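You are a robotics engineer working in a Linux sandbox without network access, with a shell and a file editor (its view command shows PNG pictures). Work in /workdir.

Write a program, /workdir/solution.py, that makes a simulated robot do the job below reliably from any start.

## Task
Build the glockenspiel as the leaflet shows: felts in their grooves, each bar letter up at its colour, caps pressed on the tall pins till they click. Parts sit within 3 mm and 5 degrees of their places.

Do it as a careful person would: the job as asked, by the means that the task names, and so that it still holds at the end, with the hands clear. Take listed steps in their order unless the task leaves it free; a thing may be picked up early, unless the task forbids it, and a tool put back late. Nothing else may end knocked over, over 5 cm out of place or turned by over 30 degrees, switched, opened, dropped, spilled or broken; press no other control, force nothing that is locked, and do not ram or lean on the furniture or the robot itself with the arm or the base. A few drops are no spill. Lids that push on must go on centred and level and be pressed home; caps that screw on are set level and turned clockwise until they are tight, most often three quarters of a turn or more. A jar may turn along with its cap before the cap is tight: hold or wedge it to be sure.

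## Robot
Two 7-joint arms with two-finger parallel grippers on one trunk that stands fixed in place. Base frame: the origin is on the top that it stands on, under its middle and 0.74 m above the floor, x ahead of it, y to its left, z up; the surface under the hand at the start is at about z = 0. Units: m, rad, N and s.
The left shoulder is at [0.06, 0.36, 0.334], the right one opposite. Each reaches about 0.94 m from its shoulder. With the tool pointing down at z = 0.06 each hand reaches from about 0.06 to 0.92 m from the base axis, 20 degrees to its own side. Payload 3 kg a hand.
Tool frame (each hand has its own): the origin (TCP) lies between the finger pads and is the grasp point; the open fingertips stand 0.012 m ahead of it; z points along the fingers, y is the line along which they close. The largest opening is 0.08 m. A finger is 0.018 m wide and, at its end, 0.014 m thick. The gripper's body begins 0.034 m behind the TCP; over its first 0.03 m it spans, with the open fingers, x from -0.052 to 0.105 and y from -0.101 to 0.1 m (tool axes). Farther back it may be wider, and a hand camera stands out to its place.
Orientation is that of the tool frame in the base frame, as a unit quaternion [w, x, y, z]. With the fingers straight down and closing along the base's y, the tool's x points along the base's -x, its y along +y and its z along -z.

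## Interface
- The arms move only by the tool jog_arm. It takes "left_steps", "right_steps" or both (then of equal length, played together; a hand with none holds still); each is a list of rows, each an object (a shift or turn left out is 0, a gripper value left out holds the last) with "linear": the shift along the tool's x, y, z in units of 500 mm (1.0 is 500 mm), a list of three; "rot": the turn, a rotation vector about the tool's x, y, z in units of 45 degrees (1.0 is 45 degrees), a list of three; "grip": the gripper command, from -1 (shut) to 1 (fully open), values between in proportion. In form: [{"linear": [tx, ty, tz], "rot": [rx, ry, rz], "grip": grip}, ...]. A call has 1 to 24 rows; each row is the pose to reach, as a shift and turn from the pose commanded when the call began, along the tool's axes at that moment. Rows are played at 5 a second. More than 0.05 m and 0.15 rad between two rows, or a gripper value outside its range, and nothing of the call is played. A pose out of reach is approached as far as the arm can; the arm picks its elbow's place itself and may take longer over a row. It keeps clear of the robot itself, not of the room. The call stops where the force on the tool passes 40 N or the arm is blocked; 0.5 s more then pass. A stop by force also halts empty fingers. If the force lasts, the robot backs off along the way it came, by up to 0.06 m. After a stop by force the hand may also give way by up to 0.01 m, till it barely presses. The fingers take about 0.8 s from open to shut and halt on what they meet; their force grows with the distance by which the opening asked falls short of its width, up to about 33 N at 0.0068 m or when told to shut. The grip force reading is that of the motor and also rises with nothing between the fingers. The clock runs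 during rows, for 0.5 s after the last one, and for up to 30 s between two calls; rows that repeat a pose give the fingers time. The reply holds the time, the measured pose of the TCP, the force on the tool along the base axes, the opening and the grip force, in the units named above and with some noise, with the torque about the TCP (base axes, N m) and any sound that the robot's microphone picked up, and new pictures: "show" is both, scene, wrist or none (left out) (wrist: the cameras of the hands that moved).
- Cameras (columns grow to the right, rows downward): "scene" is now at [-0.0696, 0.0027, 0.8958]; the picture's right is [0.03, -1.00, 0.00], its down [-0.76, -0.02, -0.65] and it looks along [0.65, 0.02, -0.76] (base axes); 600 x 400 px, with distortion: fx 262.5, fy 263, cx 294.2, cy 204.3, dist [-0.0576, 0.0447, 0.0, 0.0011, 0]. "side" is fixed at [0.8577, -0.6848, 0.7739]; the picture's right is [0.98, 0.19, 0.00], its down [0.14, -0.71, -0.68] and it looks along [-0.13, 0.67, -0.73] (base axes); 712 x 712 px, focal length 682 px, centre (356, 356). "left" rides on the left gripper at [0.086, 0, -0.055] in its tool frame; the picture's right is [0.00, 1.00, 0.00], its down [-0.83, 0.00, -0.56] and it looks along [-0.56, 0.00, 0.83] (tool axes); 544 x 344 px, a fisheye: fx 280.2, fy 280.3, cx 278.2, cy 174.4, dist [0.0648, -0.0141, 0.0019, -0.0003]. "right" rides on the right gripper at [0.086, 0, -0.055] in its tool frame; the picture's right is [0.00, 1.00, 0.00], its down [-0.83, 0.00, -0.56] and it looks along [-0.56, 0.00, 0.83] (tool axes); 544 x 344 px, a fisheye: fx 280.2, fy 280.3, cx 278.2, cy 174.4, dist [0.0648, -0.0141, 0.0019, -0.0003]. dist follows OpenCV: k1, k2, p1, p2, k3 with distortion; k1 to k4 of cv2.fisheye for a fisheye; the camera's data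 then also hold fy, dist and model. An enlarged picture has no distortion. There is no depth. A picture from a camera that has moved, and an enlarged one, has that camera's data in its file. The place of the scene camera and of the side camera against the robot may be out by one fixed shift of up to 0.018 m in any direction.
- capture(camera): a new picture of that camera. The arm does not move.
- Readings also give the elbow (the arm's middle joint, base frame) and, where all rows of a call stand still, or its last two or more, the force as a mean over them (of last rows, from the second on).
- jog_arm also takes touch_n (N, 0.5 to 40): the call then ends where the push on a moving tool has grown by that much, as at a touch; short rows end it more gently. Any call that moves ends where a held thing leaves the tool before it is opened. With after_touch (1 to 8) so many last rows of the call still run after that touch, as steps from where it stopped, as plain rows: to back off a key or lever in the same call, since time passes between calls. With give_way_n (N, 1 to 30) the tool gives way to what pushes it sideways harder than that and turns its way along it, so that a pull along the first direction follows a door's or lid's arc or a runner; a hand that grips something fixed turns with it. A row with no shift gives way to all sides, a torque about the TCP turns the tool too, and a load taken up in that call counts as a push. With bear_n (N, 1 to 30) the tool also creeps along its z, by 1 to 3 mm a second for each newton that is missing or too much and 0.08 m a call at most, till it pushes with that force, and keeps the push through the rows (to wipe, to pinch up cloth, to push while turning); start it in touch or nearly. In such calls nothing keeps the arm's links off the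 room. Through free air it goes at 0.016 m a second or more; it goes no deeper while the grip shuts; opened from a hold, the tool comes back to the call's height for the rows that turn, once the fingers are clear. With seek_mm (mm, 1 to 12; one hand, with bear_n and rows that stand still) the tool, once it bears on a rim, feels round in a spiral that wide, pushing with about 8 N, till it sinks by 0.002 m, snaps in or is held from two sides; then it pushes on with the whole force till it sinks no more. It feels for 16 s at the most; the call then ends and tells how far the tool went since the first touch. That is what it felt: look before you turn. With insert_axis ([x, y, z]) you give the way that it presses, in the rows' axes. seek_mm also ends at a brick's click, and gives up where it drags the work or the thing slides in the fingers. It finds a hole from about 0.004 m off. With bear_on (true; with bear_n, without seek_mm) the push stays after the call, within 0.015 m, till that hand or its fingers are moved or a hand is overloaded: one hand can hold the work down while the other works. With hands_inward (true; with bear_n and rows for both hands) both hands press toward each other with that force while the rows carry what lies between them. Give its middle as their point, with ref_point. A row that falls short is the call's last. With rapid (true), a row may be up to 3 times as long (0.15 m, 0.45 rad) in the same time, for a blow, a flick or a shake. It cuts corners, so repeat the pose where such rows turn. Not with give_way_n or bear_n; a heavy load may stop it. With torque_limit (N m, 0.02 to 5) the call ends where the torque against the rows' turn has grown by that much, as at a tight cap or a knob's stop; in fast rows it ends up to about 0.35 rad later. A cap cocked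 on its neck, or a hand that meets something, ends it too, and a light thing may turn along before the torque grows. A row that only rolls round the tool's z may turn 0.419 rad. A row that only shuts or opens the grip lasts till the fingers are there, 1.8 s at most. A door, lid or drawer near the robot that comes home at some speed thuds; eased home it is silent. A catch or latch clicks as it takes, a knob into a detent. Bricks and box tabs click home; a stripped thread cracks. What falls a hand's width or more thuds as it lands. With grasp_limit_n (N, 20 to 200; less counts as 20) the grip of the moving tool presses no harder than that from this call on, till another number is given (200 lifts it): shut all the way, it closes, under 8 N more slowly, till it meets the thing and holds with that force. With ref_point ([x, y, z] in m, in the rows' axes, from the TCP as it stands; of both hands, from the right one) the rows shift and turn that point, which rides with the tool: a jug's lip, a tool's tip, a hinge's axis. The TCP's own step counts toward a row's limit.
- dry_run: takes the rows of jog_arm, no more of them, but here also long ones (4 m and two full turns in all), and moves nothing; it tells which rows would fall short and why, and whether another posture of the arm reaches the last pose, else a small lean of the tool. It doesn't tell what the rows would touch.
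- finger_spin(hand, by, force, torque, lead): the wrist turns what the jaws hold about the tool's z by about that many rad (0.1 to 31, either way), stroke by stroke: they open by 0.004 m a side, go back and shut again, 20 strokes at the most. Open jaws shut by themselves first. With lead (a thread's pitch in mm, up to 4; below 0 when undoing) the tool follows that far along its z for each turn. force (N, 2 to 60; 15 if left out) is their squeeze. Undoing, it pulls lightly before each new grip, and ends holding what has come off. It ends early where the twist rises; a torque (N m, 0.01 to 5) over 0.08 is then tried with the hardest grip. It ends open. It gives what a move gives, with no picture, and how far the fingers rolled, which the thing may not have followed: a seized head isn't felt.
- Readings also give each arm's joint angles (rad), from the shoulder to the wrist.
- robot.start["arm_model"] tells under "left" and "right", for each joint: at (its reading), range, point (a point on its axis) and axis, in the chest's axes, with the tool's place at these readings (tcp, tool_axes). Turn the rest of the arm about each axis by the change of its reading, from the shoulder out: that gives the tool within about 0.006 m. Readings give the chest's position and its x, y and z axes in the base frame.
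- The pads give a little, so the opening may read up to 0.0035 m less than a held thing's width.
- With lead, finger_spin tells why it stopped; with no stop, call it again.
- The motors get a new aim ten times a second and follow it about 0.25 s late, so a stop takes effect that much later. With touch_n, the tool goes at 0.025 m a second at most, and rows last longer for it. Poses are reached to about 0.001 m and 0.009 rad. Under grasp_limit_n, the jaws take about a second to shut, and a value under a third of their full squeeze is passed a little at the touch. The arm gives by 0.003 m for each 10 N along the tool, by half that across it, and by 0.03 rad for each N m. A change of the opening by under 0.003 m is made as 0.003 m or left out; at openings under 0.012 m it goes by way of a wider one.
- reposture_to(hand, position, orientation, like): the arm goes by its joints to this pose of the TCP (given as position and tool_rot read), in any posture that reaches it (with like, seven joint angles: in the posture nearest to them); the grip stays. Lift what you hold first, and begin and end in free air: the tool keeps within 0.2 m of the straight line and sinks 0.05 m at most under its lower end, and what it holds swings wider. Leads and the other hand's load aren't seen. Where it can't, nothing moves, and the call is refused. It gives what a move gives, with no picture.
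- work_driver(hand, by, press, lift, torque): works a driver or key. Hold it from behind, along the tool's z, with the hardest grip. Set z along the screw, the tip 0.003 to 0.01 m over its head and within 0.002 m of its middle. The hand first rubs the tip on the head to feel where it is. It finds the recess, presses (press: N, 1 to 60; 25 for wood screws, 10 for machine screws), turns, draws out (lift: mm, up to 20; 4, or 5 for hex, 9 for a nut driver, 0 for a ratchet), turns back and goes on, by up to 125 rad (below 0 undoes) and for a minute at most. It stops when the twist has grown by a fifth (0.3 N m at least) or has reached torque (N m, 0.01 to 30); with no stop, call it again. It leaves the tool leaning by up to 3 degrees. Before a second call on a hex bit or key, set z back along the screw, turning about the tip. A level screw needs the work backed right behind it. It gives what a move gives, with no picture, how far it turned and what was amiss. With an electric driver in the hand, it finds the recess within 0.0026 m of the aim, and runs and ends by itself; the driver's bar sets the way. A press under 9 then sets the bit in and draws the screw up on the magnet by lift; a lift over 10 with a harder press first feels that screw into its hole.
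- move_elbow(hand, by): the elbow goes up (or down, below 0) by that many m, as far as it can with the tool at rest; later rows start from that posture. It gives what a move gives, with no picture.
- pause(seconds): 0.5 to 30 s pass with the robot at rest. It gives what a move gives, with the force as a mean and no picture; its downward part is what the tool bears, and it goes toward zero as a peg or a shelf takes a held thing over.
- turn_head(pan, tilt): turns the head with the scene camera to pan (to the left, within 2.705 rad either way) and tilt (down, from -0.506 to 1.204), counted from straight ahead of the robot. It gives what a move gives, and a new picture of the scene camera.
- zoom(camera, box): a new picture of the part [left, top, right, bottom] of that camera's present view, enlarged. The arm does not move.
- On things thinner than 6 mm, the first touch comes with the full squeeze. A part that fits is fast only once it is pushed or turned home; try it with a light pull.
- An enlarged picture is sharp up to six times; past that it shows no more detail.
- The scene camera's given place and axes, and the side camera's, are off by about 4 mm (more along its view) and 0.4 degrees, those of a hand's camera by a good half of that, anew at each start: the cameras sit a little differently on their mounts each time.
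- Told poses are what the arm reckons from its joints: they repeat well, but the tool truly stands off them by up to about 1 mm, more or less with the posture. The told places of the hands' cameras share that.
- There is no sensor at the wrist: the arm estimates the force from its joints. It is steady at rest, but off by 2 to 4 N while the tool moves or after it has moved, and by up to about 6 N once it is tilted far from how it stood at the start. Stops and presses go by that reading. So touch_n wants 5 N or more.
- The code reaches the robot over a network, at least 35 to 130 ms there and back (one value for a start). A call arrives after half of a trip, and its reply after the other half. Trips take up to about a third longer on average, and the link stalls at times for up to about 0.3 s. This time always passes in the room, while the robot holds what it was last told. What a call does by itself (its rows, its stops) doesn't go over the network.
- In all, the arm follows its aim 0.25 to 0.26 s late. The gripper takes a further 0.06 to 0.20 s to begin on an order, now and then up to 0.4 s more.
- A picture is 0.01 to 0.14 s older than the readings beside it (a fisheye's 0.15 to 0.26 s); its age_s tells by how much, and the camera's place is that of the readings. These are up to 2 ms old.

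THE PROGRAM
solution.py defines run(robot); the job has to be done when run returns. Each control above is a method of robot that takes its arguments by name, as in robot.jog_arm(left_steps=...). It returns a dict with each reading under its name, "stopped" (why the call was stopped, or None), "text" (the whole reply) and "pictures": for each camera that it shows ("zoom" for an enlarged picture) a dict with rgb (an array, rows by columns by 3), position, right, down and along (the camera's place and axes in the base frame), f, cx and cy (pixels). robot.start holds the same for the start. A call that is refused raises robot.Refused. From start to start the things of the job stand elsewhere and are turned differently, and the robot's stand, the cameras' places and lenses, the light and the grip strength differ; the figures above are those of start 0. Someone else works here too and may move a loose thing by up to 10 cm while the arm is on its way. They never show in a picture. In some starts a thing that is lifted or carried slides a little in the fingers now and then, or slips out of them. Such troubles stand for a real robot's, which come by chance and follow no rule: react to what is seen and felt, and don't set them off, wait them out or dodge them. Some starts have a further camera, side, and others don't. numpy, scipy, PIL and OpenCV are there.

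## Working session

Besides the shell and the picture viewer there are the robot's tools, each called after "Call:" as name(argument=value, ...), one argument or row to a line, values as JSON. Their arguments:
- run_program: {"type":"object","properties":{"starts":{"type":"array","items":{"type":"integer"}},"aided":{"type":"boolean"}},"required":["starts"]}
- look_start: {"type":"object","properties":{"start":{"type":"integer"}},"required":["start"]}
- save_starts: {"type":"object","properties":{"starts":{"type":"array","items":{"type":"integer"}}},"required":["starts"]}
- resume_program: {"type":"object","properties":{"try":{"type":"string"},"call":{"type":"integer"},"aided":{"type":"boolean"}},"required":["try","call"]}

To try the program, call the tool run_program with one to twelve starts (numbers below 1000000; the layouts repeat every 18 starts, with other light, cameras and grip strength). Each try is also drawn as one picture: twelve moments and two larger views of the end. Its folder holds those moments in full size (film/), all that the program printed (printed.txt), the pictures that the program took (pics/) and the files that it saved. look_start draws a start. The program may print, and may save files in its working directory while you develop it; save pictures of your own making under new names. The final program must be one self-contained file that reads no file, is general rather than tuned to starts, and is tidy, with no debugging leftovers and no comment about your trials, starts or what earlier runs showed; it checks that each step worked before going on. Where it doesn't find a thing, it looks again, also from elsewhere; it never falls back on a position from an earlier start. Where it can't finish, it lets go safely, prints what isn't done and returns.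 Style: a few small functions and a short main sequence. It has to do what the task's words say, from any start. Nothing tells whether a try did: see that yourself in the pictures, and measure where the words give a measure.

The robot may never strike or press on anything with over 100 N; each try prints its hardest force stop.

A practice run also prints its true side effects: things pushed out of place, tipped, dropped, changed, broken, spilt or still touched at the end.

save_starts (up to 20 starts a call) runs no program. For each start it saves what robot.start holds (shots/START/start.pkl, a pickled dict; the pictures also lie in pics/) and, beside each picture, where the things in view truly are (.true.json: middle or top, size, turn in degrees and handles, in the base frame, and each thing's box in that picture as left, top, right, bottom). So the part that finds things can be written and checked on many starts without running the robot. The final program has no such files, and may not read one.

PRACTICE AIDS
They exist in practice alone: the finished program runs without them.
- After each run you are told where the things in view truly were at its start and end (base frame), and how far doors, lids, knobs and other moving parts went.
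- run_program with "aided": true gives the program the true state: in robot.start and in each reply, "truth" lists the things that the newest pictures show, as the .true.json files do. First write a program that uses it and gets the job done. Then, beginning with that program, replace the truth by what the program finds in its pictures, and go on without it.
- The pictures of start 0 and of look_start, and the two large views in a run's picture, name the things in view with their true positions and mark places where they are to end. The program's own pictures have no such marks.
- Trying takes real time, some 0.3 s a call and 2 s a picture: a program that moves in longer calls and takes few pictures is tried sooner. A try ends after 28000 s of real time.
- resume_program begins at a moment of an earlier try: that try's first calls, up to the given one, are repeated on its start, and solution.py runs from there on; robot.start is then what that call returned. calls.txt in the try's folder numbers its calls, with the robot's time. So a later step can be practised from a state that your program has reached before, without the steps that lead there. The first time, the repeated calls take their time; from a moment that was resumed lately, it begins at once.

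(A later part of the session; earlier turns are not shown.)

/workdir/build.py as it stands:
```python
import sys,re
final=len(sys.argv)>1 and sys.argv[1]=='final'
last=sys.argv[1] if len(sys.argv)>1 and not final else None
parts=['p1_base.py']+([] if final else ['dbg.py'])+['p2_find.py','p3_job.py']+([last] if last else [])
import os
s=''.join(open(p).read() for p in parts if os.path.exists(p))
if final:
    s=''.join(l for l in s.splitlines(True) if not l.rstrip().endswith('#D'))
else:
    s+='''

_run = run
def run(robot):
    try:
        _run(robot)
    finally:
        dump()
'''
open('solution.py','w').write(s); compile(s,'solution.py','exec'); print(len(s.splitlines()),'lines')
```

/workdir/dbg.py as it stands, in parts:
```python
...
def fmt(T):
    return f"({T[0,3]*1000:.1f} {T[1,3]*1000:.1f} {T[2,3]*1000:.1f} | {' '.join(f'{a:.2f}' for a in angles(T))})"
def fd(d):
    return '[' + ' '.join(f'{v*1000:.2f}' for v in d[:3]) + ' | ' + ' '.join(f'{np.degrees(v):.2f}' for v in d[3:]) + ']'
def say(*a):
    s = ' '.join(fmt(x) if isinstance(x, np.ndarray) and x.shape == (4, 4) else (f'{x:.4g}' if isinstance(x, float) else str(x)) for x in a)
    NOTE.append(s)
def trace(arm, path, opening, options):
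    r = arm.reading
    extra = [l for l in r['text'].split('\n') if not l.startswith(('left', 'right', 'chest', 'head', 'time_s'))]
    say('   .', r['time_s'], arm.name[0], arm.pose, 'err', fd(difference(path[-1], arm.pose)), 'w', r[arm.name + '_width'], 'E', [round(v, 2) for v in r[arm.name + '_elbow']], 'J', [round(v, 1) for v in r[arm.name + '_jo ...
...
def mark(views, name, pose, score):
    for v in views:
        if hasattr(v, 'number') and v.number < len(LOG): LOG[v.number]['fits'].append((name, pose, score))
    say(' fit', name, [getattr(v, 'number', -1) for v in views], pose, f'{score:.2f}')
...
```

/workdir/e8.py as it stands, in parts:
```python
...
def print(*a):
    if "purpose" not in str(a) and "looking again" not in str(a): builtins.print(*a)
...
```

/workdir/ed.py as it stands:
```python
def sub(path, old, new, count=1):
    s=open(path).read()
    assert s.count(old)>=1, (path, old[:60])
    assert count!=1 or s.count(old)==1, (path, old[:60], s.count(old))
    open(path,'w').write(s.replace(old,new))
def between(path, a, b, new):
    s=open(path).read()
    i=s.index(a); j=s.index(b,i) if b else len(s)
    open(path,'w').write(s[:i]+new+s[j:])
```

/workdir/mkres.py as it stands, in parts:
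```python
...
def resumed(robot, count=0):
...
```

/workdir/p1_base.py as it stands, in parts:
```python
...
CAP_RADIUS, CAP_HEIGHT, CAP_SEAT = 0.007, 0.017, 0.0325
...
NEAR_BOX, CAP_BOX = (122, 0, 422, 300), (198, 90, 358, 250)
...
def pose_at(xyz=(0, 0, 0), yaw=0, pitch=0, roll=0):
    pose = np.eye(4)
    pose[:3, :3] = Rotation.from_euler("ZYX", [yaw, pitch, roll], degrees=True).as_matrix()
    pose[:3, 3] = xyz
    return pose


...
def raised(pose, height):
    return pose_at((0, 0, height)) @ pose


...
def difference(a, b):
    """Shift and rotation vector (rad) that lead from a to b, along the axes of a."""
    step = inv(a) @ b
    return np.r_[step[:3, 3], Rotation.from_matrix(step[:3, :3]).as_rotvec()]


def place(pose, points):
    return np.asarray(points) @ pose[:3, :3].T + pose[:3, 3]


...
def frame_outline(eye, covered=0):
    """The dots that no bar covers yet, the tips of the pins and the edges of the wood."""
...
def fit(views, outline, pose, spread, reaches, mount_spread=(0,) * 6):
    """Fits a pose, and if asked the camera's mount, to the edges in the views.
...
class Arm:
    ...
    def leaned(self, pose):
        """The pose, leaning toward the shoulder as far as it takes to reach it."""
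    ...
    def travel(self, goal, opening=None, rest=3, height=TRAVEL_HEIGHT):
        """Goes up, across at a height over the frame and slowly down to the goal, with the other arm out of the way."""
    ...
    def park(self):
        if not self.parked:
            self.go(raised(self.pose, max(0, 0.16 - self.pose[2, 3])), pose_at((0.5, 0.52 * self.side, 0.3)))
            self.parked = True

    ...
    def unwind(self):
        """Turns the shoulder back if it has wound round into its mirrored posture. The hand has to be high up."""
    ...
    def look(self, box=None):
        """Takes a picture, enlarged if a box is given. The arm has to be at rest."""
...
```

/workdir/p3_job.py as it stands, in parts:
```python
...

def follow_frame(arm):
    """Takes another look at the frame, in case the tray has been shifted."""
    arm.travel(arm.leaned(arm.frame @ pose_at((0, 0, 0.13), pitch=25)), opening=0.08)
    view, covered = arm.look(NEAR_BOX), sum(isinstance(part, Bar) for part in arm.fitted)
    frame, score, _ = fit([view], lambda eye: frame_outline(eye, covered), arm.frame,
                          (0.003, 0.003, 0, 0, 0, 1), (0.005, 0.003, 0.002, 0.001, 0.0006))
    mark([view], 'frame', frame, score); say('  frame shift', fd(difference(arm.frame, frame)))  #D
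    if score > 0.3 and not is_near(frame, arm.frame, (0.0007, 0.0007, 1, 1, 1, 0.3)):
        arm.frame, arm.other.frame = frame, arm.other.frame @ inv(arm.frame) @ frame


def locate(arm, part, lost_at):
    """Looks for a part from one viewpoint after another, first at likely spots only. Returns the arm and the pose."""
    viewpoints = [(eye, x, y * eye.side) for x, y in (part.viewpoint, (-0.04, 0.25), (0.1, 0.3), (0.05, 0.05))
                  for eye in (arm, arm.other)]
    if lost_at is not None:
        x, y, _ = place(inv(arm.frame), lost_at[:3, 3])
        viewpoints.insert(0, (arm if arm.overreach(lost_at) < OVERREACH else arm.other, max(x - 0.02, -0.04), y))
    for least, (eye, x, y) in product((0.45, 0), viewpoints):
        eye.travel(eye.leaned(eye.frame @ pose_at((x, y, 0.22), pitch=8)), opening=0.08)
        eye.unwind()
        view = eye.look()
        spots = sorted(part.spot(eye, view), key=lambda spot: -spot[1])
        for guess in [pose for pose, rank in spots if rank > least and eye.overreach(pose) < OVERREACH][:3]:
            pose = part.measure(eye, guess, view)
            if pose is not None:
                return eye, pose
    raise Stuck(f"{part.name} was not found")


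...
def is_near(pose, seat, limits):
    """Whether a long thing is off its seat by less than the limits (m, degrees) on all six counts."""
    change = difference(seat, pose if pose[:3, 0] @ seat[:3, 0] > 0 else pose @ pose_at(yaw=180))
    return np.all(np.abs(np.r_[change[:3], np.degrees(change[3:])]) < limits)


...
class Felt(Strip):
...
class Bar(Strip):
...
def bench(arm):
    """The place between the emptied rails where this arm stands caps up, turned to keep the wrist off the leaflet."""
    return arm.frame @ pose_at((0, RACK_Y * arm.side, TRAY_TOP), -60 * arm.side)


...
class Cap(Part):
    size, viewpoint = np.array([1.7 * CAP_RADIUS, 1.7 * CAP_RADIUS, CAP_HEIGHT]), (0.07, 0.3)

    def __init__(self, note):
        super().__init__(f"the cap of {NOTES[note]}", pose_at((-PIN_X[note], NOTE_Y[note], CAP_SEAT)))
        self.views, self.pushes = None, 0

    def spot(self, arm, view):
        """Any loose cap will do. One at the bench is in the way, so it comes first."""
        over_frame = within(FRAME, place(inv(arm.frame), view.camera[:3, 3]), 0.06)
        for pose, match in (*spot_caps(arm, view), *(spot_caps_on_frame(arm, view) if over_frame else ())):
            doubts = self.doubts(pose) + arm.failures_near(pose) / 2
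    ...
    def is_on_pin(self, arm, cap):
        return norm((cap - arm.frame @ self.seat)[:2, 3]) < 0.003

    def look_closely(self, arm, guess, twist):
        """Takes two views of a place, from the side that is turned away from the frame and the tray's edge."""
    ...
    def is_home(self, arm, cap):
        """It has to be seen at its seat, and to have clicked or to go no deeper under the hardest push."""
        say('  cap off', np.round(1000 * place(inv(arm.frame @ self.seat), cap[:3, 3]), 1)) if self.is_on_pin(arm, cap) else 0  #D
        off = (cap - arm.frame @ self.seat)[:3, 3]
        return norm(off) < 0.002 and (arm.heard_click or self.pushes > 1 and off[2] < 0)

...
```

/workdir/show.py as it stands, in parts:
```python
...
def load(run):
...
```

```bash
cd /workdir && python3 - <<'E'
import glob,re
for d in sorted(glob.glob('runs/02[0124]_*')):
    t=open(d+'/trace.txt').read().split('\n'); part=''
    out=[]
    for i,l in enumerate(t):
        if l.startswith('====='): part=l[6:].replace('the ','').replace('cap of ','c')
        if 'frame shift' in l:
            v=re.findall(r'-?\d+\.\d+',l); out.append(f"{part}:{v[0]},{v[1]},{v[5]}({t[i-1].split()[-1]})")
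    if out: print(d[5:],' '.join(out)[:330])
E
```

```text
020_start70 near felt:-0.55,-0.02,0.04(0.70)
021_start68 cA:-0.03,-0.36,0.01(0.35) cA:0.55,-0.20,-0.15(0.37)
021_start72 cG:-0.93,-1.06,0.15(0.32)
022_start55 cB:-0.47,-0.19,0.23(0.38) cG:-0.29,-0.06,0.29(0.29)
022_start60 cB:-0.65,-0.39,-0.04(0.41) cA:0.28,-0.38,0.10(0.44) cE:-1.94,-0.88,-0.70(0.27)
022_start64 cG:-0.75,-0.28,0.21(0.31) cF:-0.12,-0.39,-0.11(0.29)
022_start65 chigh C:-0.29,-0.18,-0.27(0.40) cB:-0.49,-0.32,-0.16(0.40) cA:-0.52,-0.40,-0.02(0.32) cG:-0.85,0.21,0.01(0.41) cF:-0.34,-0.68,0.08(0.29)
022_start68 cB:-0.51,0.11,0.02(0.42) cA:-0.81,-0.27,0.06(0.37) cG:-0.12,0.10,-0.09(0.40) cF:-0.06,-0.16,-0.05(0.33) cD:-0.95,1.14,-0.47(0.26)
022_start71 cA:-0.77,0.03,-0.06(0.38) cG:-0.22,-0.97,-0.08(0.35) cF:-0.02,-0.10,-0.07(0.32) cF:-0.41,-0.61,-0.09(0.30)
024_start55 cA:-0.58,0.41,0.02(0.35) cF:-1.18,-0.69,-0.24(0.33) cD:-0.45,-0.12,-0.31(0.26)
024_start60 cB:-0.39,-0.16,0.16(0.41) cA:-0.02,-0.01,0.11(0.41) cG:-0.20,0.23,0.27(0.39) cE:-1.36,0.37,-0.32(0.29) clow C:-1.82,0.00,-0.11(0.25)
024_start64 cG:-0.90,0.19,-0.15(0.33) cF:-0.34,-0.15,0.03(0.30) cE:-0.12,0.63,-0.05(0.29) clow C:-0.20,-0.26,-0.03(0.25)
024_start65 chigh C:-0.37,-0.20,0.13(0.47) cB:-0.57,-0.08,-0.06(0.36) cG:-0.52,0.06,0.25(0.33) cF:-0.77,-0.73,-0.15(0.33) cE:0.24,-0.49,-0.33(0.31) cE:0.59,-0.59,0.03(0.24)
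024_start68 cA:-0.42,-0.10,-0.04(0.41) cG:-0.70,-0.37,-0.28(0.29) cF:-0.93,0.08,-0.03(0.26)
024_start71 cB:-0.37,-0.30,0.06(0.39) cG:-0.62,0.13,0.17(0.33) cF:-1.64,0.62,0.04(0.29) cD:-1.22,0.91,-0.20(0.27) clow C:-1.42,-0.32,-0.52(0.21)
```

```bash
cd /workdir && cat show.py; python3 show.py 24_65 2 0.8 147 181 && echo ok
```

```text
# usage: show.py run cols scale n1 n2 ... (n with suffix r = raw, no overlay)
import sys,glob,pickle,os
from PIL import Image
exec(open('/workdir/p1_base.py').read()+open('/workdir/dbg.py').read()+open('/workdir/p2_find.py').read())
def load(run):
    r,_,st=str(run).partition('_')
    d=sorted(glob.glob(f'/workdir/runs/{int(r):03d}_*'+(f'start{st}' if st else '')))[0]
    L=pickle.load(open(d+'/log.pkl','rb'))
    fs=sorted((f for f in glob.glob(d+'/pics/*.png') if not os.path.basename(f).startswith('000_')),key=lambda f:int(os.path.basename(f).split('_')[0]))
    assert len(fs)==len(L),(len(fs),len(L))
    def view(n):
        l=L[n]; pic=dict(l['pic'],rgb=np.array(Image.open(fs[n]).convert('RGB')))
        v=View(pic,l['mount'],l['opening'],l['frame']); v.rgb=pic['rgb']; v.info=l; v.number=10**6
        return v
    return L,view
def outline_of(name):
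    return {'frame':frame_outline,'felt':felt_outline,'ffelt':fallen_felt_outline,'cap':cap_outline}.get(name) or bar_outline(int(name[-1]),name[0]=='f')
def draw(v,fits,sc,gamma=0.7,text=''):
    im=cv2.resize((255*(v.rgb/255)**gamma).astype(np.uint8),None,fx=sc,fy=sc,interpolation=cv2.INTER_AREA if sc<1 else cv2.INTER_CUBIC)
    for name,pose,score in fits:
        rows=outline_of(name)(place(inv(pose),v.camera[:3,3])); P=place(pose,rows[:,:3]); P=P[v.sees(P)]
        for u in (v.project(P)+0.5)*sc-0.5: cv2.circle(im,(int(u[0]*16),int(u[1]*16)),10,(0,255,0) if name!='frame' else (0,255,255),-1,cv2.LINE_AA,4)
        text+=f' {name}:{score:.2f}'
    cv2.putText(im,text,(2,14),0,0.45,(255,255,0),1)
    return im
def montage(ims,cols,out='/workdir/tmp/m1.png'):
    w=max(i.shape[1] for i in ims);h=max(i.shape[0] for i in ims)
    W=np.zeros((h*((len(ims)+cols-1)//cols),w*cols,3),np.uint8)
    for k,i in enumerate(ims): W[k//cols*h:k//cols*h+i.shape[0],k%cols*w:k%cols*w+i.shape[1]]=i
    Image.fromarray(W).save(out)
if __name__=='__main__':
    L,view=load(sys.argv[1]); ims=[]
    for a in sys.argv[4:]:
        v=view(int(a.rstrip('r'))); ims.append(draw(v,[] if a.endswith('r') else v.info['fits'],float(sys.argv[3]),text=a))
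    montage(ims,int(sys.argv[2]))
ok
```

View /workdir/tmp/m1.png

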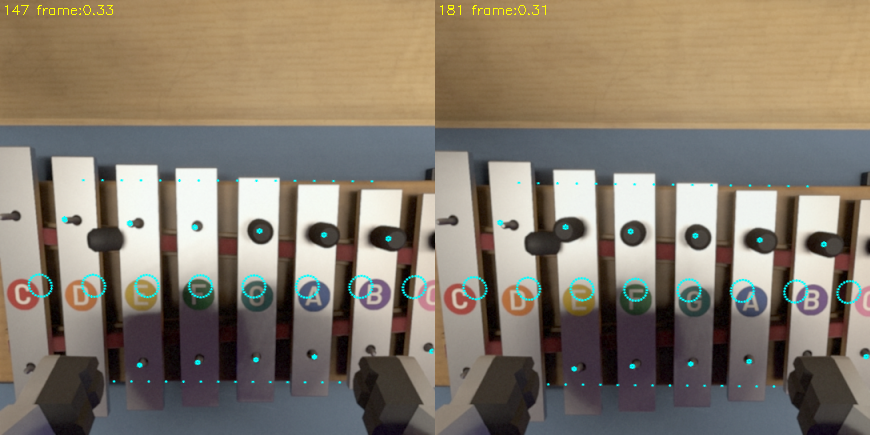

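```bash
cd /workdir && cat > t40.py <<'E'
exec(open('show.py').read().split("if __"+"name__")[0]); exec(open('p3_job.py').read())
import re
def built(fitted,caps=True):
    covered=sum(isinstance(p,Bar) for p in fitted)
    def outline(eye):
        rows=[frame_outline(eye,covered)]
        for part in fitted:
            if isinstance(part,Bar) or caps and isinstance(part,Cap):
                r=(part.outline if isinstance(part,Bar) else cap_outline)(place(inv(part.seat),eye))
                r[:,:3]=place(part.seat,r[:,:3])
                rows.append(r)
        return np.vstack(rows)
    return outline
for d in sorted(glob.glob('runs/02[24]_*')):
    t=open(d+'/trace.txt').read()
    L,view=load(d[5:8]+'_'+d[14:])
    out=[]
    for m in re.finditer(r'fit frame \[(\d+)\] .*\n  frame shift (.*)',t):
        n=int(m.group(1)); k=t[:m.start()].count('=====')-1
        fitted=([Felt(-1),Felt(1)]+[Bar(i) for i in range(8)]+[Cap(i) for i in reversed(range(8))])[:k]
        v=view(n)
        # first frame estimate of this arm
        f0=next(l['frame'] for l in L[12:] if l['frame'] is not None and np.allclose(l['mount'],L[n]['mount']))
        f,s,_=fit([v],built(fitted),f0,(0.003,0.003,0,0,0,1),(0.005,0.003,0.002,0.001,0.0006))
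        dd=difference(f0,f); out.append(f"{dd[0]*1000:.1f},{dd[1]*1000:.1f},{np.degrees(dd[5]):.2f}({s:.2f})")
    print(d[5:],' '.join(out))
E
python3 t40.py
```

```text
022_start55 -0.0,-0.5,0.01(0.50) 0.3,-0.2,0.14(0.47)
022_start60 -0.3,-0.1,0.13(0.61) 0.6,-0.3,0.24(0.60) -0.6,0.3,-0.02(0.58)
022_start64 -0.5,-0.7,-0.03(0.47) -0.5,-0.7,0.00(0.47)
022_start65 0.5,-0.0,0.19(0.61) 0.2,-0.2,0.23(0.59) 0.4,-0.3,0.30(0.55) -0.5,0.1,0.26(0.51) 0.3,-0.5,0.26(0.51)
022_start68 -0.2,0.2,0.16(0.50) -0.5,0.1,0.03(0.44) -0.5,-0.1,0.01(0.43) -0.6,-0.3,0.00(0.43) -0.8,0.4,-0.02(0.45)
022_start71 -0.3,0.1,0.22(0.52) -0.5,0.0,0.23(0.50) 0.0,-0.0,0.16(0.47) -0.5,-0.8,-0.01(0.38)
024_start55 0.5,0.5,0.28(0.55) -0.3,1.0,0.20(0.51) -0.5,-1.1,-0.01(0.49)
024_start60 0.1,0.1,0.14(0.59) 0.4,0.1,0.21(0.58) 0.1,0.4,0.26(0.55) -0.2,-0.0,0.20(0.52) -0.3,-0.3,0.04(0.51)
024_start64 -0.2,-0.6,0.13(0.44) -0.6,-0.5,0.04(0.41) -0.1,-0.0,0.09(0.39) -0.5,-0.4,0.02(0.37)
024_start65 -0.2,-0.2,0.21(0.57) 0.0,-0.3,0.13(0.53) -0.4,0.1,0.14(0.56) -0.2,-0.1,0.04(0.50) 0.7,0.6,-0.04(0.46) 1.2,0.9,-0.04(0.47)
024_start68 0.2,-0.0,0.04(0.55) 0.1,-0.2,0.05(0.53) -0.0,-0.1,0.02(0.52)
024_start71 0.1,0.2,0.07(0.48) -0.3,0.5,0.14(0.48) 0.0,0.3,0.20(0.48) -0.2,0.1,0.04(0.44) -0.2,0.4,0.04(0.44)
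```

```bash
cd /workdir && cp p1_base.py old_p1_base_v6.py && cp p2_find.py old_p2_find_v6.py && cp p3_job.py old_p3_job_v6.py && cat ed.py && python3 show.py 24_55 2 1.0 181 182 && python3 tr.py 24_55 "low C" | tail -42 | cut -c1-150
```

```text
def sub(path, old, new, count=1):
    s=open(path).read()
    assert s.count(old)>=1, (path, old[:60])
    assert count!=1 or s.count(old)==1, (path, old[:60], s.count(old))
    open(path,'w').write(s.replace(old,new))
def between(path, a, b, new):
    s=open(path).read()
    i=s.index(a); j=s.index(b,i) if b else len(s)
    open(path,'w').write(s[:i]+new+s[j:])
  local [  62.6 -172.   -18.8]
  pinpoint 0.24
  axis 177 0.02 next 0.32
 fit cap [198, 199] (647.0 131.4 18.6 | 173.53 88.73 -3.32) 0.45
  local [ 53.9 172.1 -19.3]
  pinpoint 0.32
  axis -2 -0.02 next 0.4
 fit cap [200, 201] (664.9 132.5 20.0 | 149.94 88.85 152.18) 0.46
  local [ 71.8 173.3 -17.8]
  pinpoint 0.39
  axis -86 0.05 next 0.38
 fit cap [203, 204] (672.2 -191.4 18.6 | -86.12 86.97 0.01) 0.41
  local [  78.6 -150.1  -19.6]
  pinpoint 0.33
  axis -1 0.01 next 0.4
 fit cap [205, 206] (657.2 -213.4 19.5 | -0.46 89.45 0.46) 0.46
  local [  63.8 -172.2  -18.7]
  pinpoint 0.34
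  axis -2 -0.02 next 0.42
 fit cap [208, 209] (665.1 132.3 19.6 | 157.08 88.78 158.76) 0.43
  local [ 71.9 173.  -18.2]
  pinpoint 0.39
  axis -175 0.04 next 0.35
 fit cap [211, 212] (528.7 -113.7 58.9 | -114.67 85.09 60.00) 0.36
  local [-65.3 -73.1  20.7]
  pinpoint 0.14
  axis 179 -0.02 next 0.32
 fit cap [213, 214] (798.9 -484.0 7.8 | -3.39 88.77 177.32) 0.34
  local [ 206.9 -441.9  -30.4]
  pinpoint -0.03
  axis -180 0.03 next 0.27
 fit cap [215, 216] (673.8 -161.5 19.5 | 179.73 88.40 -0.46) 0.28
  local [  80.  -120.1  -18.7]
  pinpoint 0.28
  axis -1 0 next 0.23
 fit cap [218, 219] (766.7 415.5 6.5 | -0.28 89.99 0.28) 0.27
  local [172.7 456.5 -31.3]
  pinpoint 0.18
  axis -179 -0.01 next 0.29
 fit cap [220, 221] (780.9 434.6 6.4 | -1.92 89.25 177.56) 0.31
  local [186.9 475.6 -31.4]
```

View /workdir/tmp/m1.png

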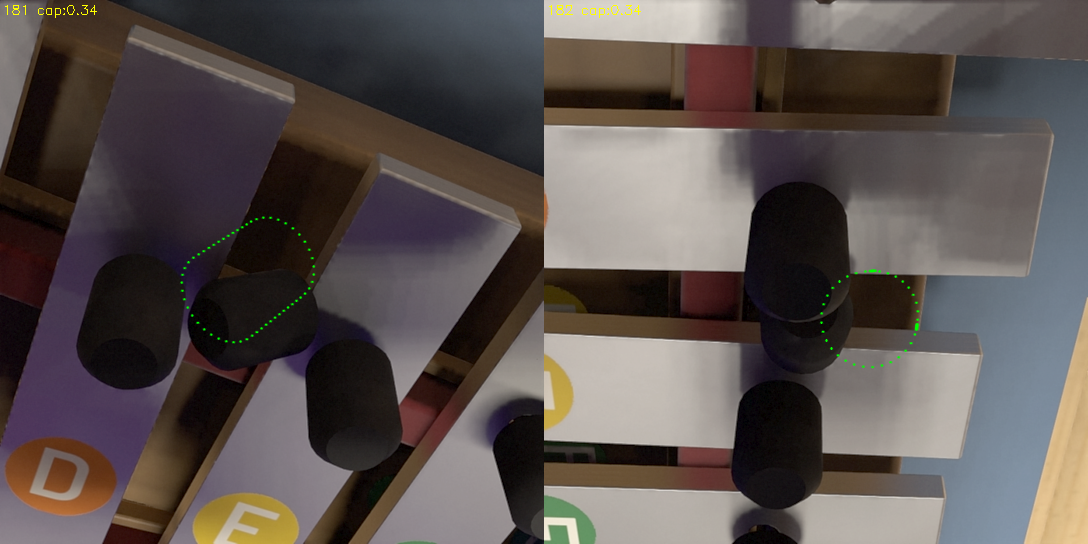

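```bash
cd /workdir && python3 - <<'E'
from ed import *
between('p3_job.py','def follow_frame(arm):','def locate(', '''def follow_frame(arm):
    """Takes another look at the frame and what is fitted to it, in case the tray has been shifted."""
    def outline(eye):
        shown = [part for part in arm.fitted if not isinstance(part, Felt)]
        rows = [part.outline(eye - part.seat[:3, 3]) + np.r_[part.seat[:3, 3], np.zeros(6)] for part in shown]
        return np.vstack([frame_outline(eye, covered=len(shown)), *rows])

    arm.travel(arm.leaned(arm.frame @ pose_at((0, 0, 0.13), pitch=25)), opening=0.08)
    view = arm.look(NEAR_BOX)
    frame, score, _ = fit([view], outline, arm.frame, (0.003, 0.003, 0, 0, 0, 1), (0.005, 0.003, 0.002, 0.001, 0.0006))
    mark([view], 'frame', frame, score); say('  frame shift', fd(difference(arm.frame, frame)))  #D
    if score > 0.35 and not is_near(frame, arm.frame, (0.001, 0.001, 1, 1, 1, 0.4)):
        arm.frame, arm.other.frame = frame, arm.other.frame @ inv(arm.frame) @ frame


''')
sub('p3_job.py','''    size, viewpoint = np.array([1.7 * CAP_RADIUS, 1.7 * CAP_RADIUS, CAP_HEIGHT]), (0.07, 0.3)
''','''    size, viewpoint = np.array([1.7 * CAP_RADIUS, 1.7 * CAP_RADIUS, CAP_HEIGHT]), (0.07, 0.3)
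    outline = staticmethod(cap_outline)
''')
sub('p3_job.py','[:2, 3]) < 0.003\n\n    def look_closely','[:2, 3]) < 0.004\n\n    def look_closely')
sub('p3_job.py','''        """It has to be seen at its seat, and to have clicked or to go no deeper under the hardest push."""''','''        """It has to be seen low on its pin, and to have clicked or to go no deeper under the hardest push."""''')
sub('p3_job.py','''        off = (cap - arm.frame @ self.seat)[:3, 3]
        return norm(off) < 0.002 and (arm.heard_click or self.pushes > 1 and off[2] < 0)''','''        rise = (cap - arm.frame @ self.seat)[2, 3]
        return self.is_on_pin(arm, cap) and abs(rise) < 0.002 and (arm.heard_click or self.pushes > 1 and rise < 0)''')
E
python3 tr.py 24_65 "cap of F" | tail -30 | cut -c1-250; cat mkres.py | head -40
```

```text
  local [ 132.2 -224.3  -19.3]
  plan (3.54, '(724.9 -165.6 25.0 | -1.39 0.00 0.00)', (210, 0, 0, 0.1, 6))
  pinpoint 0.29
  axis 87 -0.01 next 0.61
 fit cap [153, 154] (591.1 -232.1 18.8 | -91.58 89.68 -178.42) 0.88
  local [  -1.5 -291.2  -19.4]
  plan (1.93, '(591.1 -232.1 25.0 | 86.85 0.00 0.00)', (0, 0, 0, 0.2, 75))
  pinpoint 0.31
  axis 62 0 next 0.54
 fit cap [155, 156] (591.2 -231.0 19.1 | 75.85 89.95 14.15) 0.89
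  local [  -1.4 -290.1  -19.2]
  pinpoint 0.42
  axis 28 1 next 0.64
 fit cap [157, 158] (595.7 -226.1 19.9 | -0.00 0.30 -0.16) 0.90
  local [   3.1 -285.1  -18.4]
  plan (0.98, '(595.7 -226.1 28.9 | 29.88 0.00 0.00)', (330, 0, 0, 0.0, 50))
 fit cap [159] (552.6 41.6 84.5 | -0.15 -0.84 -0.00) 0.70
  in hand (0.3 0.1 -9.1 | 0.00 -0.82 -0.00) (0.0 0.0 -9.0 | 0.00 0.00 0.00)
  depth [ 0.67605424  0.28712084 -5.32824988]
   . 1360 r (552.7 42.6 78.7 | -0.23 0.69 -0.46) e[1.13 1.31 -4.29] w 0.0129 E [0.27, -0.22, 0.54] J [0.5, 0.6, 0.2, 1.9, -0.1, 0.7, 0.8] F [2.4, 0.6, 2.0] {'bear_n': 30, 'seek_mm': 3} !! went: [0.0011, 0.0008, -0.0012] / heard: snap / stopped in row
  depth [ 1.75431379  1.51794212 -9.62941715]
 fit cap [160, 161] (552.4 42.4 69.8 | -0.12 0.57 -0.29) 0.79
  cap off [ 1.3  1.3 -0.9]
   . 1375 r (552.8 43.2 91.2 | 0.11 -0.11 -0.00) e[0.40 0.81 25.87] w 0 E [0.27, -0.22, 0.55] J [0.5, 0.6, 0.1, 1.9, -0.1, 0.7, 0.8] F [1.3, 2.1, 2.0] {'touch_n': 37} !! stopped in row 16: TOUCH
 fit cap [162, 163] (552.6 42.5 69.8 | -0.12 0.58 -0.32) 0.77
  cap off [ 1.4  1.4 -0.9]
   . 1388 r (552.3 43.4 91.7 | 0.00 0.11 0.00) e[-0.28 0.83 26.36] w 0 E [0.26, -0.22, 0.55] J [0.6, 0.6, 0.1, 1.9, -0.1, 0.7, 0.8] F [2.8, 1.5, 1.8] {'touch_n': 37} !! stopped in row 15: TOUCH
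 fit cap [164, 165] (552.3 42.4 70.1 | -0.12 0.45 -0.35) 0.81
  cap off [ 1.2  1.3 -0.6]

# usage: mkres.py RUN_START body.py : experiment that resumes with that try's calibration -> solution.py
import sys,pickle,glob,os
r,_,st=sys.argv[1].partition('_')
L=pickle.load(open(glob.glob(f'runs/{int(r):03d}_start{st}/log.pkl')[0],'rb'))
cal={}
for n in ('left','right'):
    ls=[l for l in L if l['arm']==n and l['frame'] is not None]
    if ls: cal[n]=(ls[-1]['frame'].tolist(),ls[-1]['mount'].tolist())
for n in ('left','right'): cal.setdefault(n,next(iter(cal.values())))
open('tmp/res.py','w').write(f'''

CAL={cal!r}
def resumed(robot, count=0):
    left, right = Arm(robot, "left"), Arm(robot, "right")
    left.other, right.other, left.fitted = right, left, right.fitted
    for a in (left, right):
        a.frame, a.mount = map(np.array, CAL[a.name])
    steps = [(right, Felt(side)) for side in (-1, 1)]
    steps += [(right if note < 4 else left, Bar(note)) for note in range(8)]
    steps += [(right if note < 4 else left, Cap(note)) for note in reversed(range(8))]
    right.fitted += [p for _, p in steps[:count]]
    return left, right, steps[count:]
'''+open(sys.argv[2]).read())
os.system('python3 build.py tmp/res.py')
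```

```bash
cd /workdir && python3 - <<'E'
from ed import *
sub('p3_job.py','''        shown = [part for part in arm.fitted if not isinstance(part, Felt)]
        rows = [part.outline(eye - part.seat[:3, 3]) + np.r_[part.seat[:3, 3], np.zeros(6)] for part in shown]
        return np.vstack([frame_outline(eye, covered=len(shown)), *rows])
''','''        rows = [part.outline(eye - part.seat[:3, 3]) + np.r_[part.seat[:3, 3], np.zeros(6)]
                for part in arm.fitted if not isinstance(part, Felt)]
        return np.vstack([frame_outline(eye, covered=sum(isinstance(part, Bar) for part in arm.fitted)), *rows])
''')
E
sed -n 670,682p runs/022_start68/calls.txt | cut -c1-200; ls runs/023_start68; grep -n "J \[" runs/023_start68/trace.txt | head -5 | cut -c1-220
```

```text
670 1322.1 s move_elbow
671 1323.0 s move_elbow
672 1323.1 s zoom
673 1326.2 s jog_arm
674 1327.3 s move_elbow
675 1328.3 s move_elbow
676 1329.3 s move_elbow
677 1329.4 s zoom
678 1332.3 s jog_arm
679 1333.2 s move_elbow
680 1334.1 s move_elbow
681 1335.0 s move_elbow
682 1337.7 s jog_arm
calls.txt
film
film.png
log.pkl
pics
printed.txt
solution.py
trace.txt
```

```bash
cd /workdir && cat > tmp/b1.py <<'E'

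def run(robot):
    left, right, steps = resumed(robot, 15)
    print(robot.start["left_joint angles"], robot.start["right_joint angles"], robot.start["left_position"], robot.start["right_position"])
    arm = left if abs(robot.start["left_joint angles"][0]) > abs(robot.start["right_joint angles"][0]) else right
    arm.other.parked = True
    arm.travel(arm.leaned(arm.frame @ pose_at((0.07, 0.3 * arm.side, 0.22), pitch=8)), opening=0.08)
    print('before', arm.reading[arm.name + "_joint angles"], arm.reading[arm.name + "_elbow"], fmt(arm.pose))
    arm.unwind()
    print('after', arm.reading[arm.name + "_joint angles"], arm.reading[arm.name + "_elbow"], fmt(arm.pose), arm.reading['text'][:300])
    arm.look()
    arm.travel(raised(bench(arm), 0.08))
    print('then', arm.reading[arm.name + "_joint angles"], arm.reading[arm.name + "_elbow"], fmt(arm.pose))
    arm.park()
E
python3 mkres.py 22_68 tmp/b1.py; cat runs/023_start68/printed.txt | head; head -3 runs/023_start68/calls.txt
```

```text
1465 lines
  joints [-2.834, -0.763, 2.669, 1.742, 0.476, 0.752, -2.855] elbow [0.33, -0.3144, 0.5121] (716.5 -439.7 75.0 | 140.27 0.11 -0.04) 22
[]
  joints [-2.834, -0.763, 2.669, 1.742, 0.476, 0.752, -2.855] elbow [0.33, -0.3144, 0.5121] (716.5 -439.6 75.0 | 140.27 0.11 -0.04) 22
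166 30 right hand would fall short: row 3 (row 3: joint 1, 7 at its end (1 is at the shoulder); short by 0.062 m and 0.017 rad; another posture of the arm reaches the last pose)
-14 -30 every row is in reach
166 20 every row is in reach
-14 -20 every row is in reach
  joints [-2.857, -0.684, 2.817, 1.963, 0.845, 0.047, -3.646] elbow [0.3171, -0.3119, 0.53] (733.9 -448.3 101.5 | 165.65 29.36 0.52) 19
  joints [-2.862, -0.71, 2.826, 1.951, 0.848, 0.037, -3.644] elbow [0.322, -0.3118, 0.5229] (733.9 -447.9 90.5 | 165.79 29.20 1.05) 19
[]
1 2.4 s jog_arm
2 5.5 s jog_arm
3 5.6 s capture
```

Call:
resume_program(
  try="022_start68",
  call=677,
)

```text
start 68: the program ran to its end; ended at 1354 s after 11 calls; force stops 0; side effects: none; picture: runs/025_start68/film.png
truly, at the start (base frame, m): felt strip middle [0.722, 0.01, 0.019], turned 90.0 degrees; felt strip middle [0.769, 0.01, 0.019], turned 90.0 degrees; low c chime bar middle [0.63, -0.28, 0.024], turned -180.0 degrees; d chime bar middle [0.52, -0.28, 0.024], turned -180.0 degrees; e chime bar middle [0.685, -0.28, 0.024], turned 180.0 degrees; f chime bar middle [0.575, -0.28, 0.024], turned -180.0 degrees; g chime bar middle [0.63, 0.3, 0.024], turned -180.0 degrees; a chime bar middle [0.52, 0.3, 0.024], turned -180.0 degrees; b chime bar middle [0.685, 0.3, 0.024], turned -180.0 degrees; high c chime bar middle [0.575, 0.3, 0.024], turned -180.0 degrees; pin cap middle [0.779, -0.193, 0.019], turned 144.0 degrees; pin cap middle [0.73, -0.276, 0.019], turned -121.0 degrees; pin cap middle [0.784, -0.31, 0.019], turned -179.0 degrees; pin cap middle [0.719, -0.446, 0.007], turned -103.0 degrees; pin cap middle [0.758, 0.21, 0.021], turned -90.0 degrees; pin cap middle [0.808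, 0.245, 0.007], turned 14.0 degrees
truly, at the end (base frame, m): felt strip middle [0.566, 0.009, 0.045], turned 87.0 degrees; felt strip middle [0.623, 0.009, 0.045], turned 93.0 degrees; low c chime bar middle [0.595, -0.116, 0.055], turned 90.0 degrees; d chime bar middle [0.595, -0.08, 0.055], turned 90.0 degrees; e chime bar middle [0.594, -0.045, 0.055], turned 90.0 degrees; f chime bar middle [0.594, -0.009, 0.055], turned 90.0 degrees; g chime bar middle [0.595, 0.029, 0.055], turned 90.0 degrees; a chime bar middle [0.595, 0.063, 0.055], turned 90.0 degrees; b chime bar middle [0.595, 0.101, 0.055], turned 90.0 degrees; high c chime bar middle [0.595, 0.136, 0.055], turned 90.0 degrees; pin cap middle [0.57, -0.087, 0.066], turned 20.0 degrees; pin cap middle [0.554, 0.028, 0.071], turned -84.0 degrees; pin cap middle [0.577, -0.174, 0.019], turned -179.0 degrees; pin cap middle [0.719, -0.446, 0.007], turned -103.0 degrees; pin cap middle [0.558, 0.1, 0.071], turned -65.0 degrees; pin cap middle [0.556, 0.064, 0.071], turned 62.0 degrees
[-0.524, -0.195, 0.176, 2.374, 0.044, 0.965, -0.377] [-2.834, -0.763, 2.669, 1.742, 0.476, 0.752, -2.855] [0.5022, 0.518, 0.3004] [0.7167, -0.4398, 0.075]
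before [-1.995, -0.848, 1.798, 1.737, 0.808, 1.422, -0.387] [0.2363, -0.166, 0.5289] (665.1 -291.1 258.0 | -0.11 8.14 0.11)
after [1.131, 0.789, -1.293, 1.745, 0.75, 1.382, -0.354] [0.234, -0.1768, 0.5411] (665.0 -290.9 258.1 | -0.24 8.02 -0.13) time_s: 1345.1
left_position: [0.502, 0.5183, 0.3004]
left_tool_rot: [-0.002, 0.001, 1.0, -0.001]
left_ft_force: [-0.1, -1.3, -1.8]
left_wrist_torque: [0.1, 0.0, -0.06]
left_width: 0.08
left_grasp_force: 0.0
left_joint angles: [-0.524, -0.195, 0.175, 2.374, 0.044, 0.965, -0.377]
left_elbow: [0.083, 
then [0.192, 0.384, -0.04, 2.257, 0.024, 0.497, -0.911] [0.252, -0.326, 0.5959] (593.3 -280.8 91.9 | 59.84 0.07 -0.35)
```

```bash
cd /workdir && python3 build.py e8.py
```

```text
1480 lines
```

Call:
run_program(
  starts=[65,66],
)

```text
start 65: the program ran to its end; ended at 1879 s after 924 calls; force stops 0; side effects: none; picture: runs/026_start65/film.png
truly, at the start (base frame, m): felt strip middle [0.722, 0.06, 0.019], turned 90.0 degrees; felt strip middle [0.769, 0.06, 0.019], turned 90.0 degrees; low c chime bar middle [0.63, -0.23, 0.024], turned 180.0 degrees; d chime bar middle [0.52, -0.23, 0.024], turned 180.0 degrees; e chime bar middle [0.685, -0.23, 0.024], turned 180.0 degrees; f chime bar middle [0.575, -0.23, 0.024], turned 180.0 degrees; g chime bar middle [0.63, 0.35, 0.024], turned 180.0 degrees; a chime bar middle [0.52, 0.35, 0.024], turned 180.0 degrees; b chime bar middle [0.685, 0.35, 0.024], turned 180.0 degrees; high c chime bar middle [0.575, 0.35, 0.024], turned 180.0 degrees; pin cap middle [0.727, -0.162, 0.019], turned 174.0 degrees; pin cap middle [0.729, -0.204, 0.019], turned 97.0 degrees; pin cap middle [0.757, -0.298, 0.019], turned 72.0 degrees; pin cap middle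 [0.726, -0.398, 0.007], turned -98.0 degrees; pin cap middle [0.822, 0.284, 0.007], turned -53.0 degrees; pin cap middle [0.808, 0.307, 0.009], turned -24.0 degrees
truly, at the end (base frame, m): felt strip middle [0.565, 0.06, 0.045], turned 87.0 degrees; felt strip middle [0.623, 0.061, 0.045], turned 93.0 degrees; low c chime bar middle [0.595, -0.067, 0.055], turned 90.0 degrees; d chime bar middle [0.594, -0.03, 0.055], turned 90.0 degrees; e chime bar middle [0.594, 0.005, 0.055], turned 90.0 degrees; f chime bar middle [0.594, 0.041, 0.055], turned 90.0 degrees; g chime bar middle [0.596, 0.077, 0.055], turned 90.0 degrees; a chime bar middle [0.595, 0.113, 0.055], turned 90.0 degrees; b chime bar middle [0.594, 0.15, 0.055], turned 90.0 degrees; high c chime bar middle [0.594, 0.186, 0.055], turned 90.0 degrees; pin cap middle [0.546, -0.066, 0.071], turned 132.0 degrees; pin cap middle [0.549, -0.03, 0.071], turned -151.0 degrees; pin cap middle [0.553, 0.042, 0.071], turned -173.0 degrees; pin cap middle [0.551, 0.006, 0.071], turned 10.0 degrees; pin cap middle [0.557, 0.114, 0.071], turned -102.0 degrees; pin cap middle [0.555, 0.078, 0.071], turned 27.0 degrees

start 66: the program ran to its end; ended at 1833 s after 933 calls; force stops 0; side effects: none; picture: runs/026_start66/film.png
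truly, at the start (base frame, m): felt strip middle [0.722, 0.06, 0.019], turned 90.0 degrees; felt strip middle [0.773, 0.026, 0.019], turned 101.0 degrees; low c chime bar middle [0.63, -0.23, 0.024], turned 180.0 degrees; d chime bar middle [0.52, -0.23, 0.024], turned 180.0 degrees; e chime bar middle [0.685, -0.23, 0.024], turned 180.0 degrees; f chime bar middle [0.575, -0.23, 0.024], turned 180.0 degrees; g chime bar middle [0.63, 0.35, 0.024], turned 180.0 degrees; a chime bar middle [0.52, 0.35, 0.024], turned 180.0 degrees; b chime bar middle [0.685, 0.35, 0.024], turned 180.0 degrees; high c chime bar middle [0.575, 0.35, 0.024], turned 180.0 degrees; pin cap middle [0.758, -0.14, 0.021], turned -90.0 degrees; pin cap middle [0.793, -0.157, 0.019], turned 170.0 degrees; pin cap middle [0.798, -0.228, 0.019], turned -124.0 degrees; pin cap middle [0.795, -0.274, 0.019], turned -164.0 degrees; pin cap middle [0.814, 0.254, 0.007], turned -66.0 degrees; pin cap middle [0.816, 0.308, 0.007], turned -47.0 degrees
truly, at the end (base frame, m): felt strip middle [0.566, 0.059, 0.045], turned 87.0 degrees; felt strip middle [0.623, 0.059, 0.045], turned 93.0 degrees; low c chime bar middle [0.594, -0.067, 0.055], turned 90.0 degrees; d chime bar middle [0.595, -0.031, 0.055], turned 90.0 degrees; e chime bar middle [0.595, 0.006, 0.055], turned 89.0 degrees; f chime bar middle [0.595, 0.041, 0.055], turned 90.0 degrees; g chime bar middle [0.595, 0.076, 0.055], turned 90.0 degrees; a chime bar middle [0.595, 0.113, 0.055], turned 90.0 degrees; b chime bar middle [0.595, 0.148, 0.055], turned 90.0 degrees; high c chime bar middle [0.595, 0.185, 0.055], turned 90.0 degrees; pin cap middle [0.546, -0.067, 0.071], turned 27.0 degrees; pin cap middle [0.55, 0.005,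 0.071], turned -75.0 degrees; pin cap middle [0.548, -0.031, 0.071], turned -170.0 degrees; pin cap middle [0.552, 0.041, 0.071], turned -122.0 degrees; pin cap middle [0.554, 0.077, 0.071], turned 156.0 degrees; pin cap middle [0.558, 0.149, 0.071], turned -101.0 degrees
```

```bash
cd /workdir && for d in runs/026_*; do echo $d; grep -c "heard: snap\|heard: click" $d/trace.txt; grep "frame shift" $d/trace.txt; grep "cap off" $d/trace.txt | tr -d '\n' | sed 's/cap off//g'; echo; grep -c Stopped $d/printed.txt; grep -c leant $d/trace.txt; done; python3 build.py final; awk 'length>130' solution.py | wc -l;  awk 'length>120' solution.py | wc -l; grep -n "#D\|say(\|mark(\|trace(\|keep(" solution.py; python3 - <<'E'
import ast,re
s=open('/workdir/solution.py').read(); t=ast.parse(s)
names=set()
for n in ast.walk(t):
    if isinstance(n,(ast.FunctionDef,ast.ClassDef)): names.add(n.name)
    if isinstance(n,ast.Name) and isinstance(n.ctx,ast.Store): names.add(n.id)
    if isinstance(n,ast.Attribute) and isinstance(n.ctx,ast.Store): names.add(n.attr)
print([n for n in names if len(re.findall(r'\b'+n+r'\b',s))<2])
# unused locals
for f in ast.walk(t):
    if isinstance(f,ast.FunctionDef):
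        st={n.id for n in ast.walk(f) if isinstance(n,ast.Name) and isinstance(n.ctx,ast.Store)}|{a.arg for a in f.args.args}
        ld={n.id for n in ast.walk(f) if isinstance(n,ast.Name) and isinstance(n.ctx,ast.Load)}
        u=st-ld-{'_','self'}
        if u: print(f.name,u)
print(sorted(((f.end_lineno-f.lineno+1,f.name) for f in ast.walk(t) if isinstance(f,ast.FunctionDef)),reverse=True)[:10])
E
```

```text
runs/026_start65
8
  frame shift [0.21 -0.16 0.00 | 0.00 0.00 0.17]
  frame shift [0.08 -0.08 0.00 | 0.00 0.00 0.14]
  frame shift [-0.19 -0.12 0.00 | 0.00 0.00 0.09]
  frame shift [-0.52 -0.50 0.00 | 0.00 0.00 0.02]
   [-0.5 -0.  -0.4]   [-0.3 -0.4 -0.9]   [-0.2 -0.3 -0.7]   [-0.3 -0.2 -0.9]   [-0.2 -0.3 -0.8]   [-0.5 -0.3 -0.8]   [-0.3 -0.4 -0.9]   [-0.6 -0.5 -0.8]
0
0
runs/026_start66
8
  frame shift [-0.05 -0.46 0.00 | 0.00 0.00 0.07]
  frame shift [0.02 -0.44 0.00 | 0.00 0.00 -0.05]
  frame shift [-0.14 -0.55 0.00 | 0.00 0.00 -0.04]
   [-0.7 -0.4 -0.3]   [-0.5 -0.2 -0.5]   [-0.  -0.3  0.1]   [-0.2 -0.4 -0.8]   [-0.5 -0.2 -0.7]   [-0.7 -0.2 -0.8]   [-0.6 -0.5 -0.9]   [-0.7 -0.6 -0.6]   [-0.7 -0.5 -0.5]
0
0
1362 lines
6
27
['RED', 'run', 'PIN_RADIUS']
likeness {'felt', 'views'}
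is_itself {'felt', 'views'}
note_place {'arm', 'felt'}
other_hold {'held'}
measure {'wide'}
[(33, 'fit'), (25, 'plan_grasp'), (24, 'nudge'), (24, 'find_edges'), (22, 'move'), (21, 'install'), (20, 'move'), (19, 'run'), (19, 'play'), (19, 'plan_cap_grasp')]
```

```bash
cd /workdir && awk 'length>120 {print NR": "$0}' solution.py; grep -n "RED\b\|PIN_RADIUS" p*.py dbg.py e5.py e8.py | cut -c1-120
```

```text
96:     return np.all((points[..., :2] > np.array(box[0:4:2]) - margin) & (points[..., :2] < np.array(box[1:4:2]) + margin), -1)
282:     shift = offsets[best + 1] + 0.5 * np.clip(0.5 * (before - after) / np.minimum(before - 2 * peak + after, -1e-6), -1, 1)
298:             np.sum((view.project(place(nudged(pose, change[:6]), points), nudged(camera, change[6:])) - pixels) * outward, 1) / scale
354:         return sum(norm((hand - failed)[:2, 3]) < 0.012 and abs(hand[:3, 1] @ failed[:3, 1]) > 0.9 for failed in self.failed_grasps)
443:         position, orientation, joints = (self.reading[f"{self.name}_{key}"] for key in ("position", "tool_rot", "joint angles"))
447:                 self.reading = self.robot.reposture_to(hand=self.name, position=position, orientation=orientation, like=like)
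587:     starts = [pose @ pose_at(roll=roll) for pose, match in best_matches(greyness, model, np.arange(0, 180, 5), points, 20)
599:     return fit_bars(view, frame, note, [pose @ pose_at(yaw=yaw) for pose, _ in best_matches(alike, model, [0], points, 6)
707:     """The pose and score of the cap near a point. On level ground, only its height tells which end of a standing one is up."""
736:     """Looks at the frame from several sides to learn its exact pose and how the camera sits. False if it isn't there."""
753:         frame, score, _ = fit([view], frame_outline, spot_frame(view), (0.01, 0.01, 0, 0, 0, 3), (0.008, 0.006, 0.004, 0.002))
814:     fingers = [(y, -FINGERTIP - 0.0008) for y in out] + [(out[-1] + 0.004, 0), (out[-1] + 0.009, 0.01), (out[-1] + 0.014, 0.02)]
925:             depth = min(height / 2 - 0.0003, 0.008) if abs(wrap(roll, self.symmetry)) > 8 else FINGERTIP - self.hold_height
933:                 cost = max(0, wanted - overlap) / 0.001 + 20 * (overlap < 0.0025) + 10 * arm.failures(hand) - margin / 0.01
943:                 ends = [place(level, (way * (at - self.size[0] / 2), aside, FINGERTIP - 0.0005)) for at in (-0.024, distance - 0.012)]
963:         """The hand's pose that sets the held strip down at a free place, on this arm's side only if it belongs there."""
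979:         rolls = [roll for roll in (0, 90, 180, -90) if abs(self.size[1 + roll % 180 // 90] - 0.0018 - arm.opening) < 0.0018]
1002:         self.neighbours = dict(enumerate((felt, FELT) for felt, score in felts if score > 0.85 and felt[2, 3] < arm.frame[2, 3] - 0.015))
1039:         above, dipped, *path = (seat @ foot @ pose_at(np.array(mm) / 1000, roll=roll) @ inv(held @ foot) for *mm, roll in (
1080:             pose, score, _ = fit(views, rival.fallen_outline, bar, (0.005, 0.002, 0.002, 2, 2, 1), (0.006, 0.004, 0.002, 0.001))
1117:         bar, score, _ = fit([view], self.outline, view.hand @ guess, (0.004, 0.0005, 0.002, 1, 2, 1), (0.005, 0.003, 0.001, 0.0006))
1167:             width = 2 * CAP_RADIUS * norm(np.cross(cap[:3, 2], hand[:3, 1])) + CAP_HEIGHT * abs(cap[:3, 2] @ hand[:3, 1])
1172:             touched = np.sum((x < FINGER_WIDTH / 2) & (np.abs(y - (opening + FINGER_THICKNESS) / 2) < FINGER_THICKNESS / 2))
1203:         first, second = (arm.leaned(pose_at(guess[:3, 3], (toward + turn) * arm.side) @ pose_at((-0.75 * back, 0, 0.06 + back)))
1216:                 cap, score, _ = fit(grey, cap_outline, guess, (0.001, 0.001, 0.004, 2, 2, 0), (0.005, 0.003, 0.002, 0.001))
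1244:         """Pushes a lying cap along its axis toward the bench, with an edge of the fingertips. Returns where it should be."""
1258:         cap, score, _ = fit([view.brightness()], cap_outline, view.hand @ guess, (0.002, 0.0003, 0.001, 0, 3, 0), (0.004, 0.002, 0.001, 0.0005))
p1_base.py:27:WOOD, BLUE, STEEL, RED = (175, 115, 60), (85, 100, 130), (150, 135, 135), (130, 30, 35)
p1_base.py:30:TALL_PIN, SHORT_PIN, PIN_RADIUS, DOT_RADIUS = 0.0325, 0.0254, 0.0019, 0.00765
```

```bash
cd /workdir && sed -n 250,264p p3_job.py; grep -n "#" solution.py | cut -c1-140
```

```text
        if cost > 12:
            self.nudge(arm, strip, loose)
        arm.travel(raised(hand, 0.035), opening=opening, rest=1)
        grasp(arm, hand, min(self.size), norm(self.size[1:]))
        seen = inv(hand) @ strip
        yaw, pitch, seen_roll = angles(seen)
        rolls = [roll for roll in (0, 90, 180, -90) if abs(self.size[1 + roll % 180 // 90] - 0.0018 - arm.opening) < 0.0018]
        roll = wrap(min(rolls, key=lambda roll: abs(wrap(roll - seen_roll)), default=seen_roll), self.symmetry)
        held = pose_at(seen[:3, 3] * (1, 0, 1), yaw, pitch)
        say('  held', seen, 'w', arm.opening, 'roll', float(roll))  #D
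        self.note_place(arm, strip)
        arm.way_back = self.rest_for(arm, held, np.clip(-roll, -20, 20) if abs(roll) < 0.4 * self.symmetry else 0)
        if rolls and abs(wrap(seen_roll, 90)) < 10 and abs(pitch) < 4 and self.off_hold(-held[0, 3]) < 0.005:
            if abs(roll) == self.symmetry / 2:
                hand_over(arm, self, lengthwise(held), abs(roll))
17:# The kit. The frame's origin is the middle of its top; x points from the tall pins to the short
18:# ones and y from low C to high C. Felts and bars lie along their x, a cap's closed end is its +z.
36:# The hand, in its own frame.
52:# ---------------------------------------------------------------- geometry
99:# ---------------------------------------------------------------- pictures
158:# ---------------------------------------------------------------- outlines and their fit
159:# An outline is a table with a row for each point on an edge: the point, the edge's direction
160:# (anticlockwise round the thing, as seen) and the log colour of the inside less that of the
161:# outside, or zeros where that is unknown.
321:# ---------------------------------------------------------------- the arms
475:# ---------------------------------------------------------------- spotting things in a wide view
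733:# ---------------------------------------------------------------- looking for things
809:# ---------------------------------------------------------------- handling things
856:# ---------------------------------------------------------------- the parts
1308:# ---------------------------------------------------------------- the job
```

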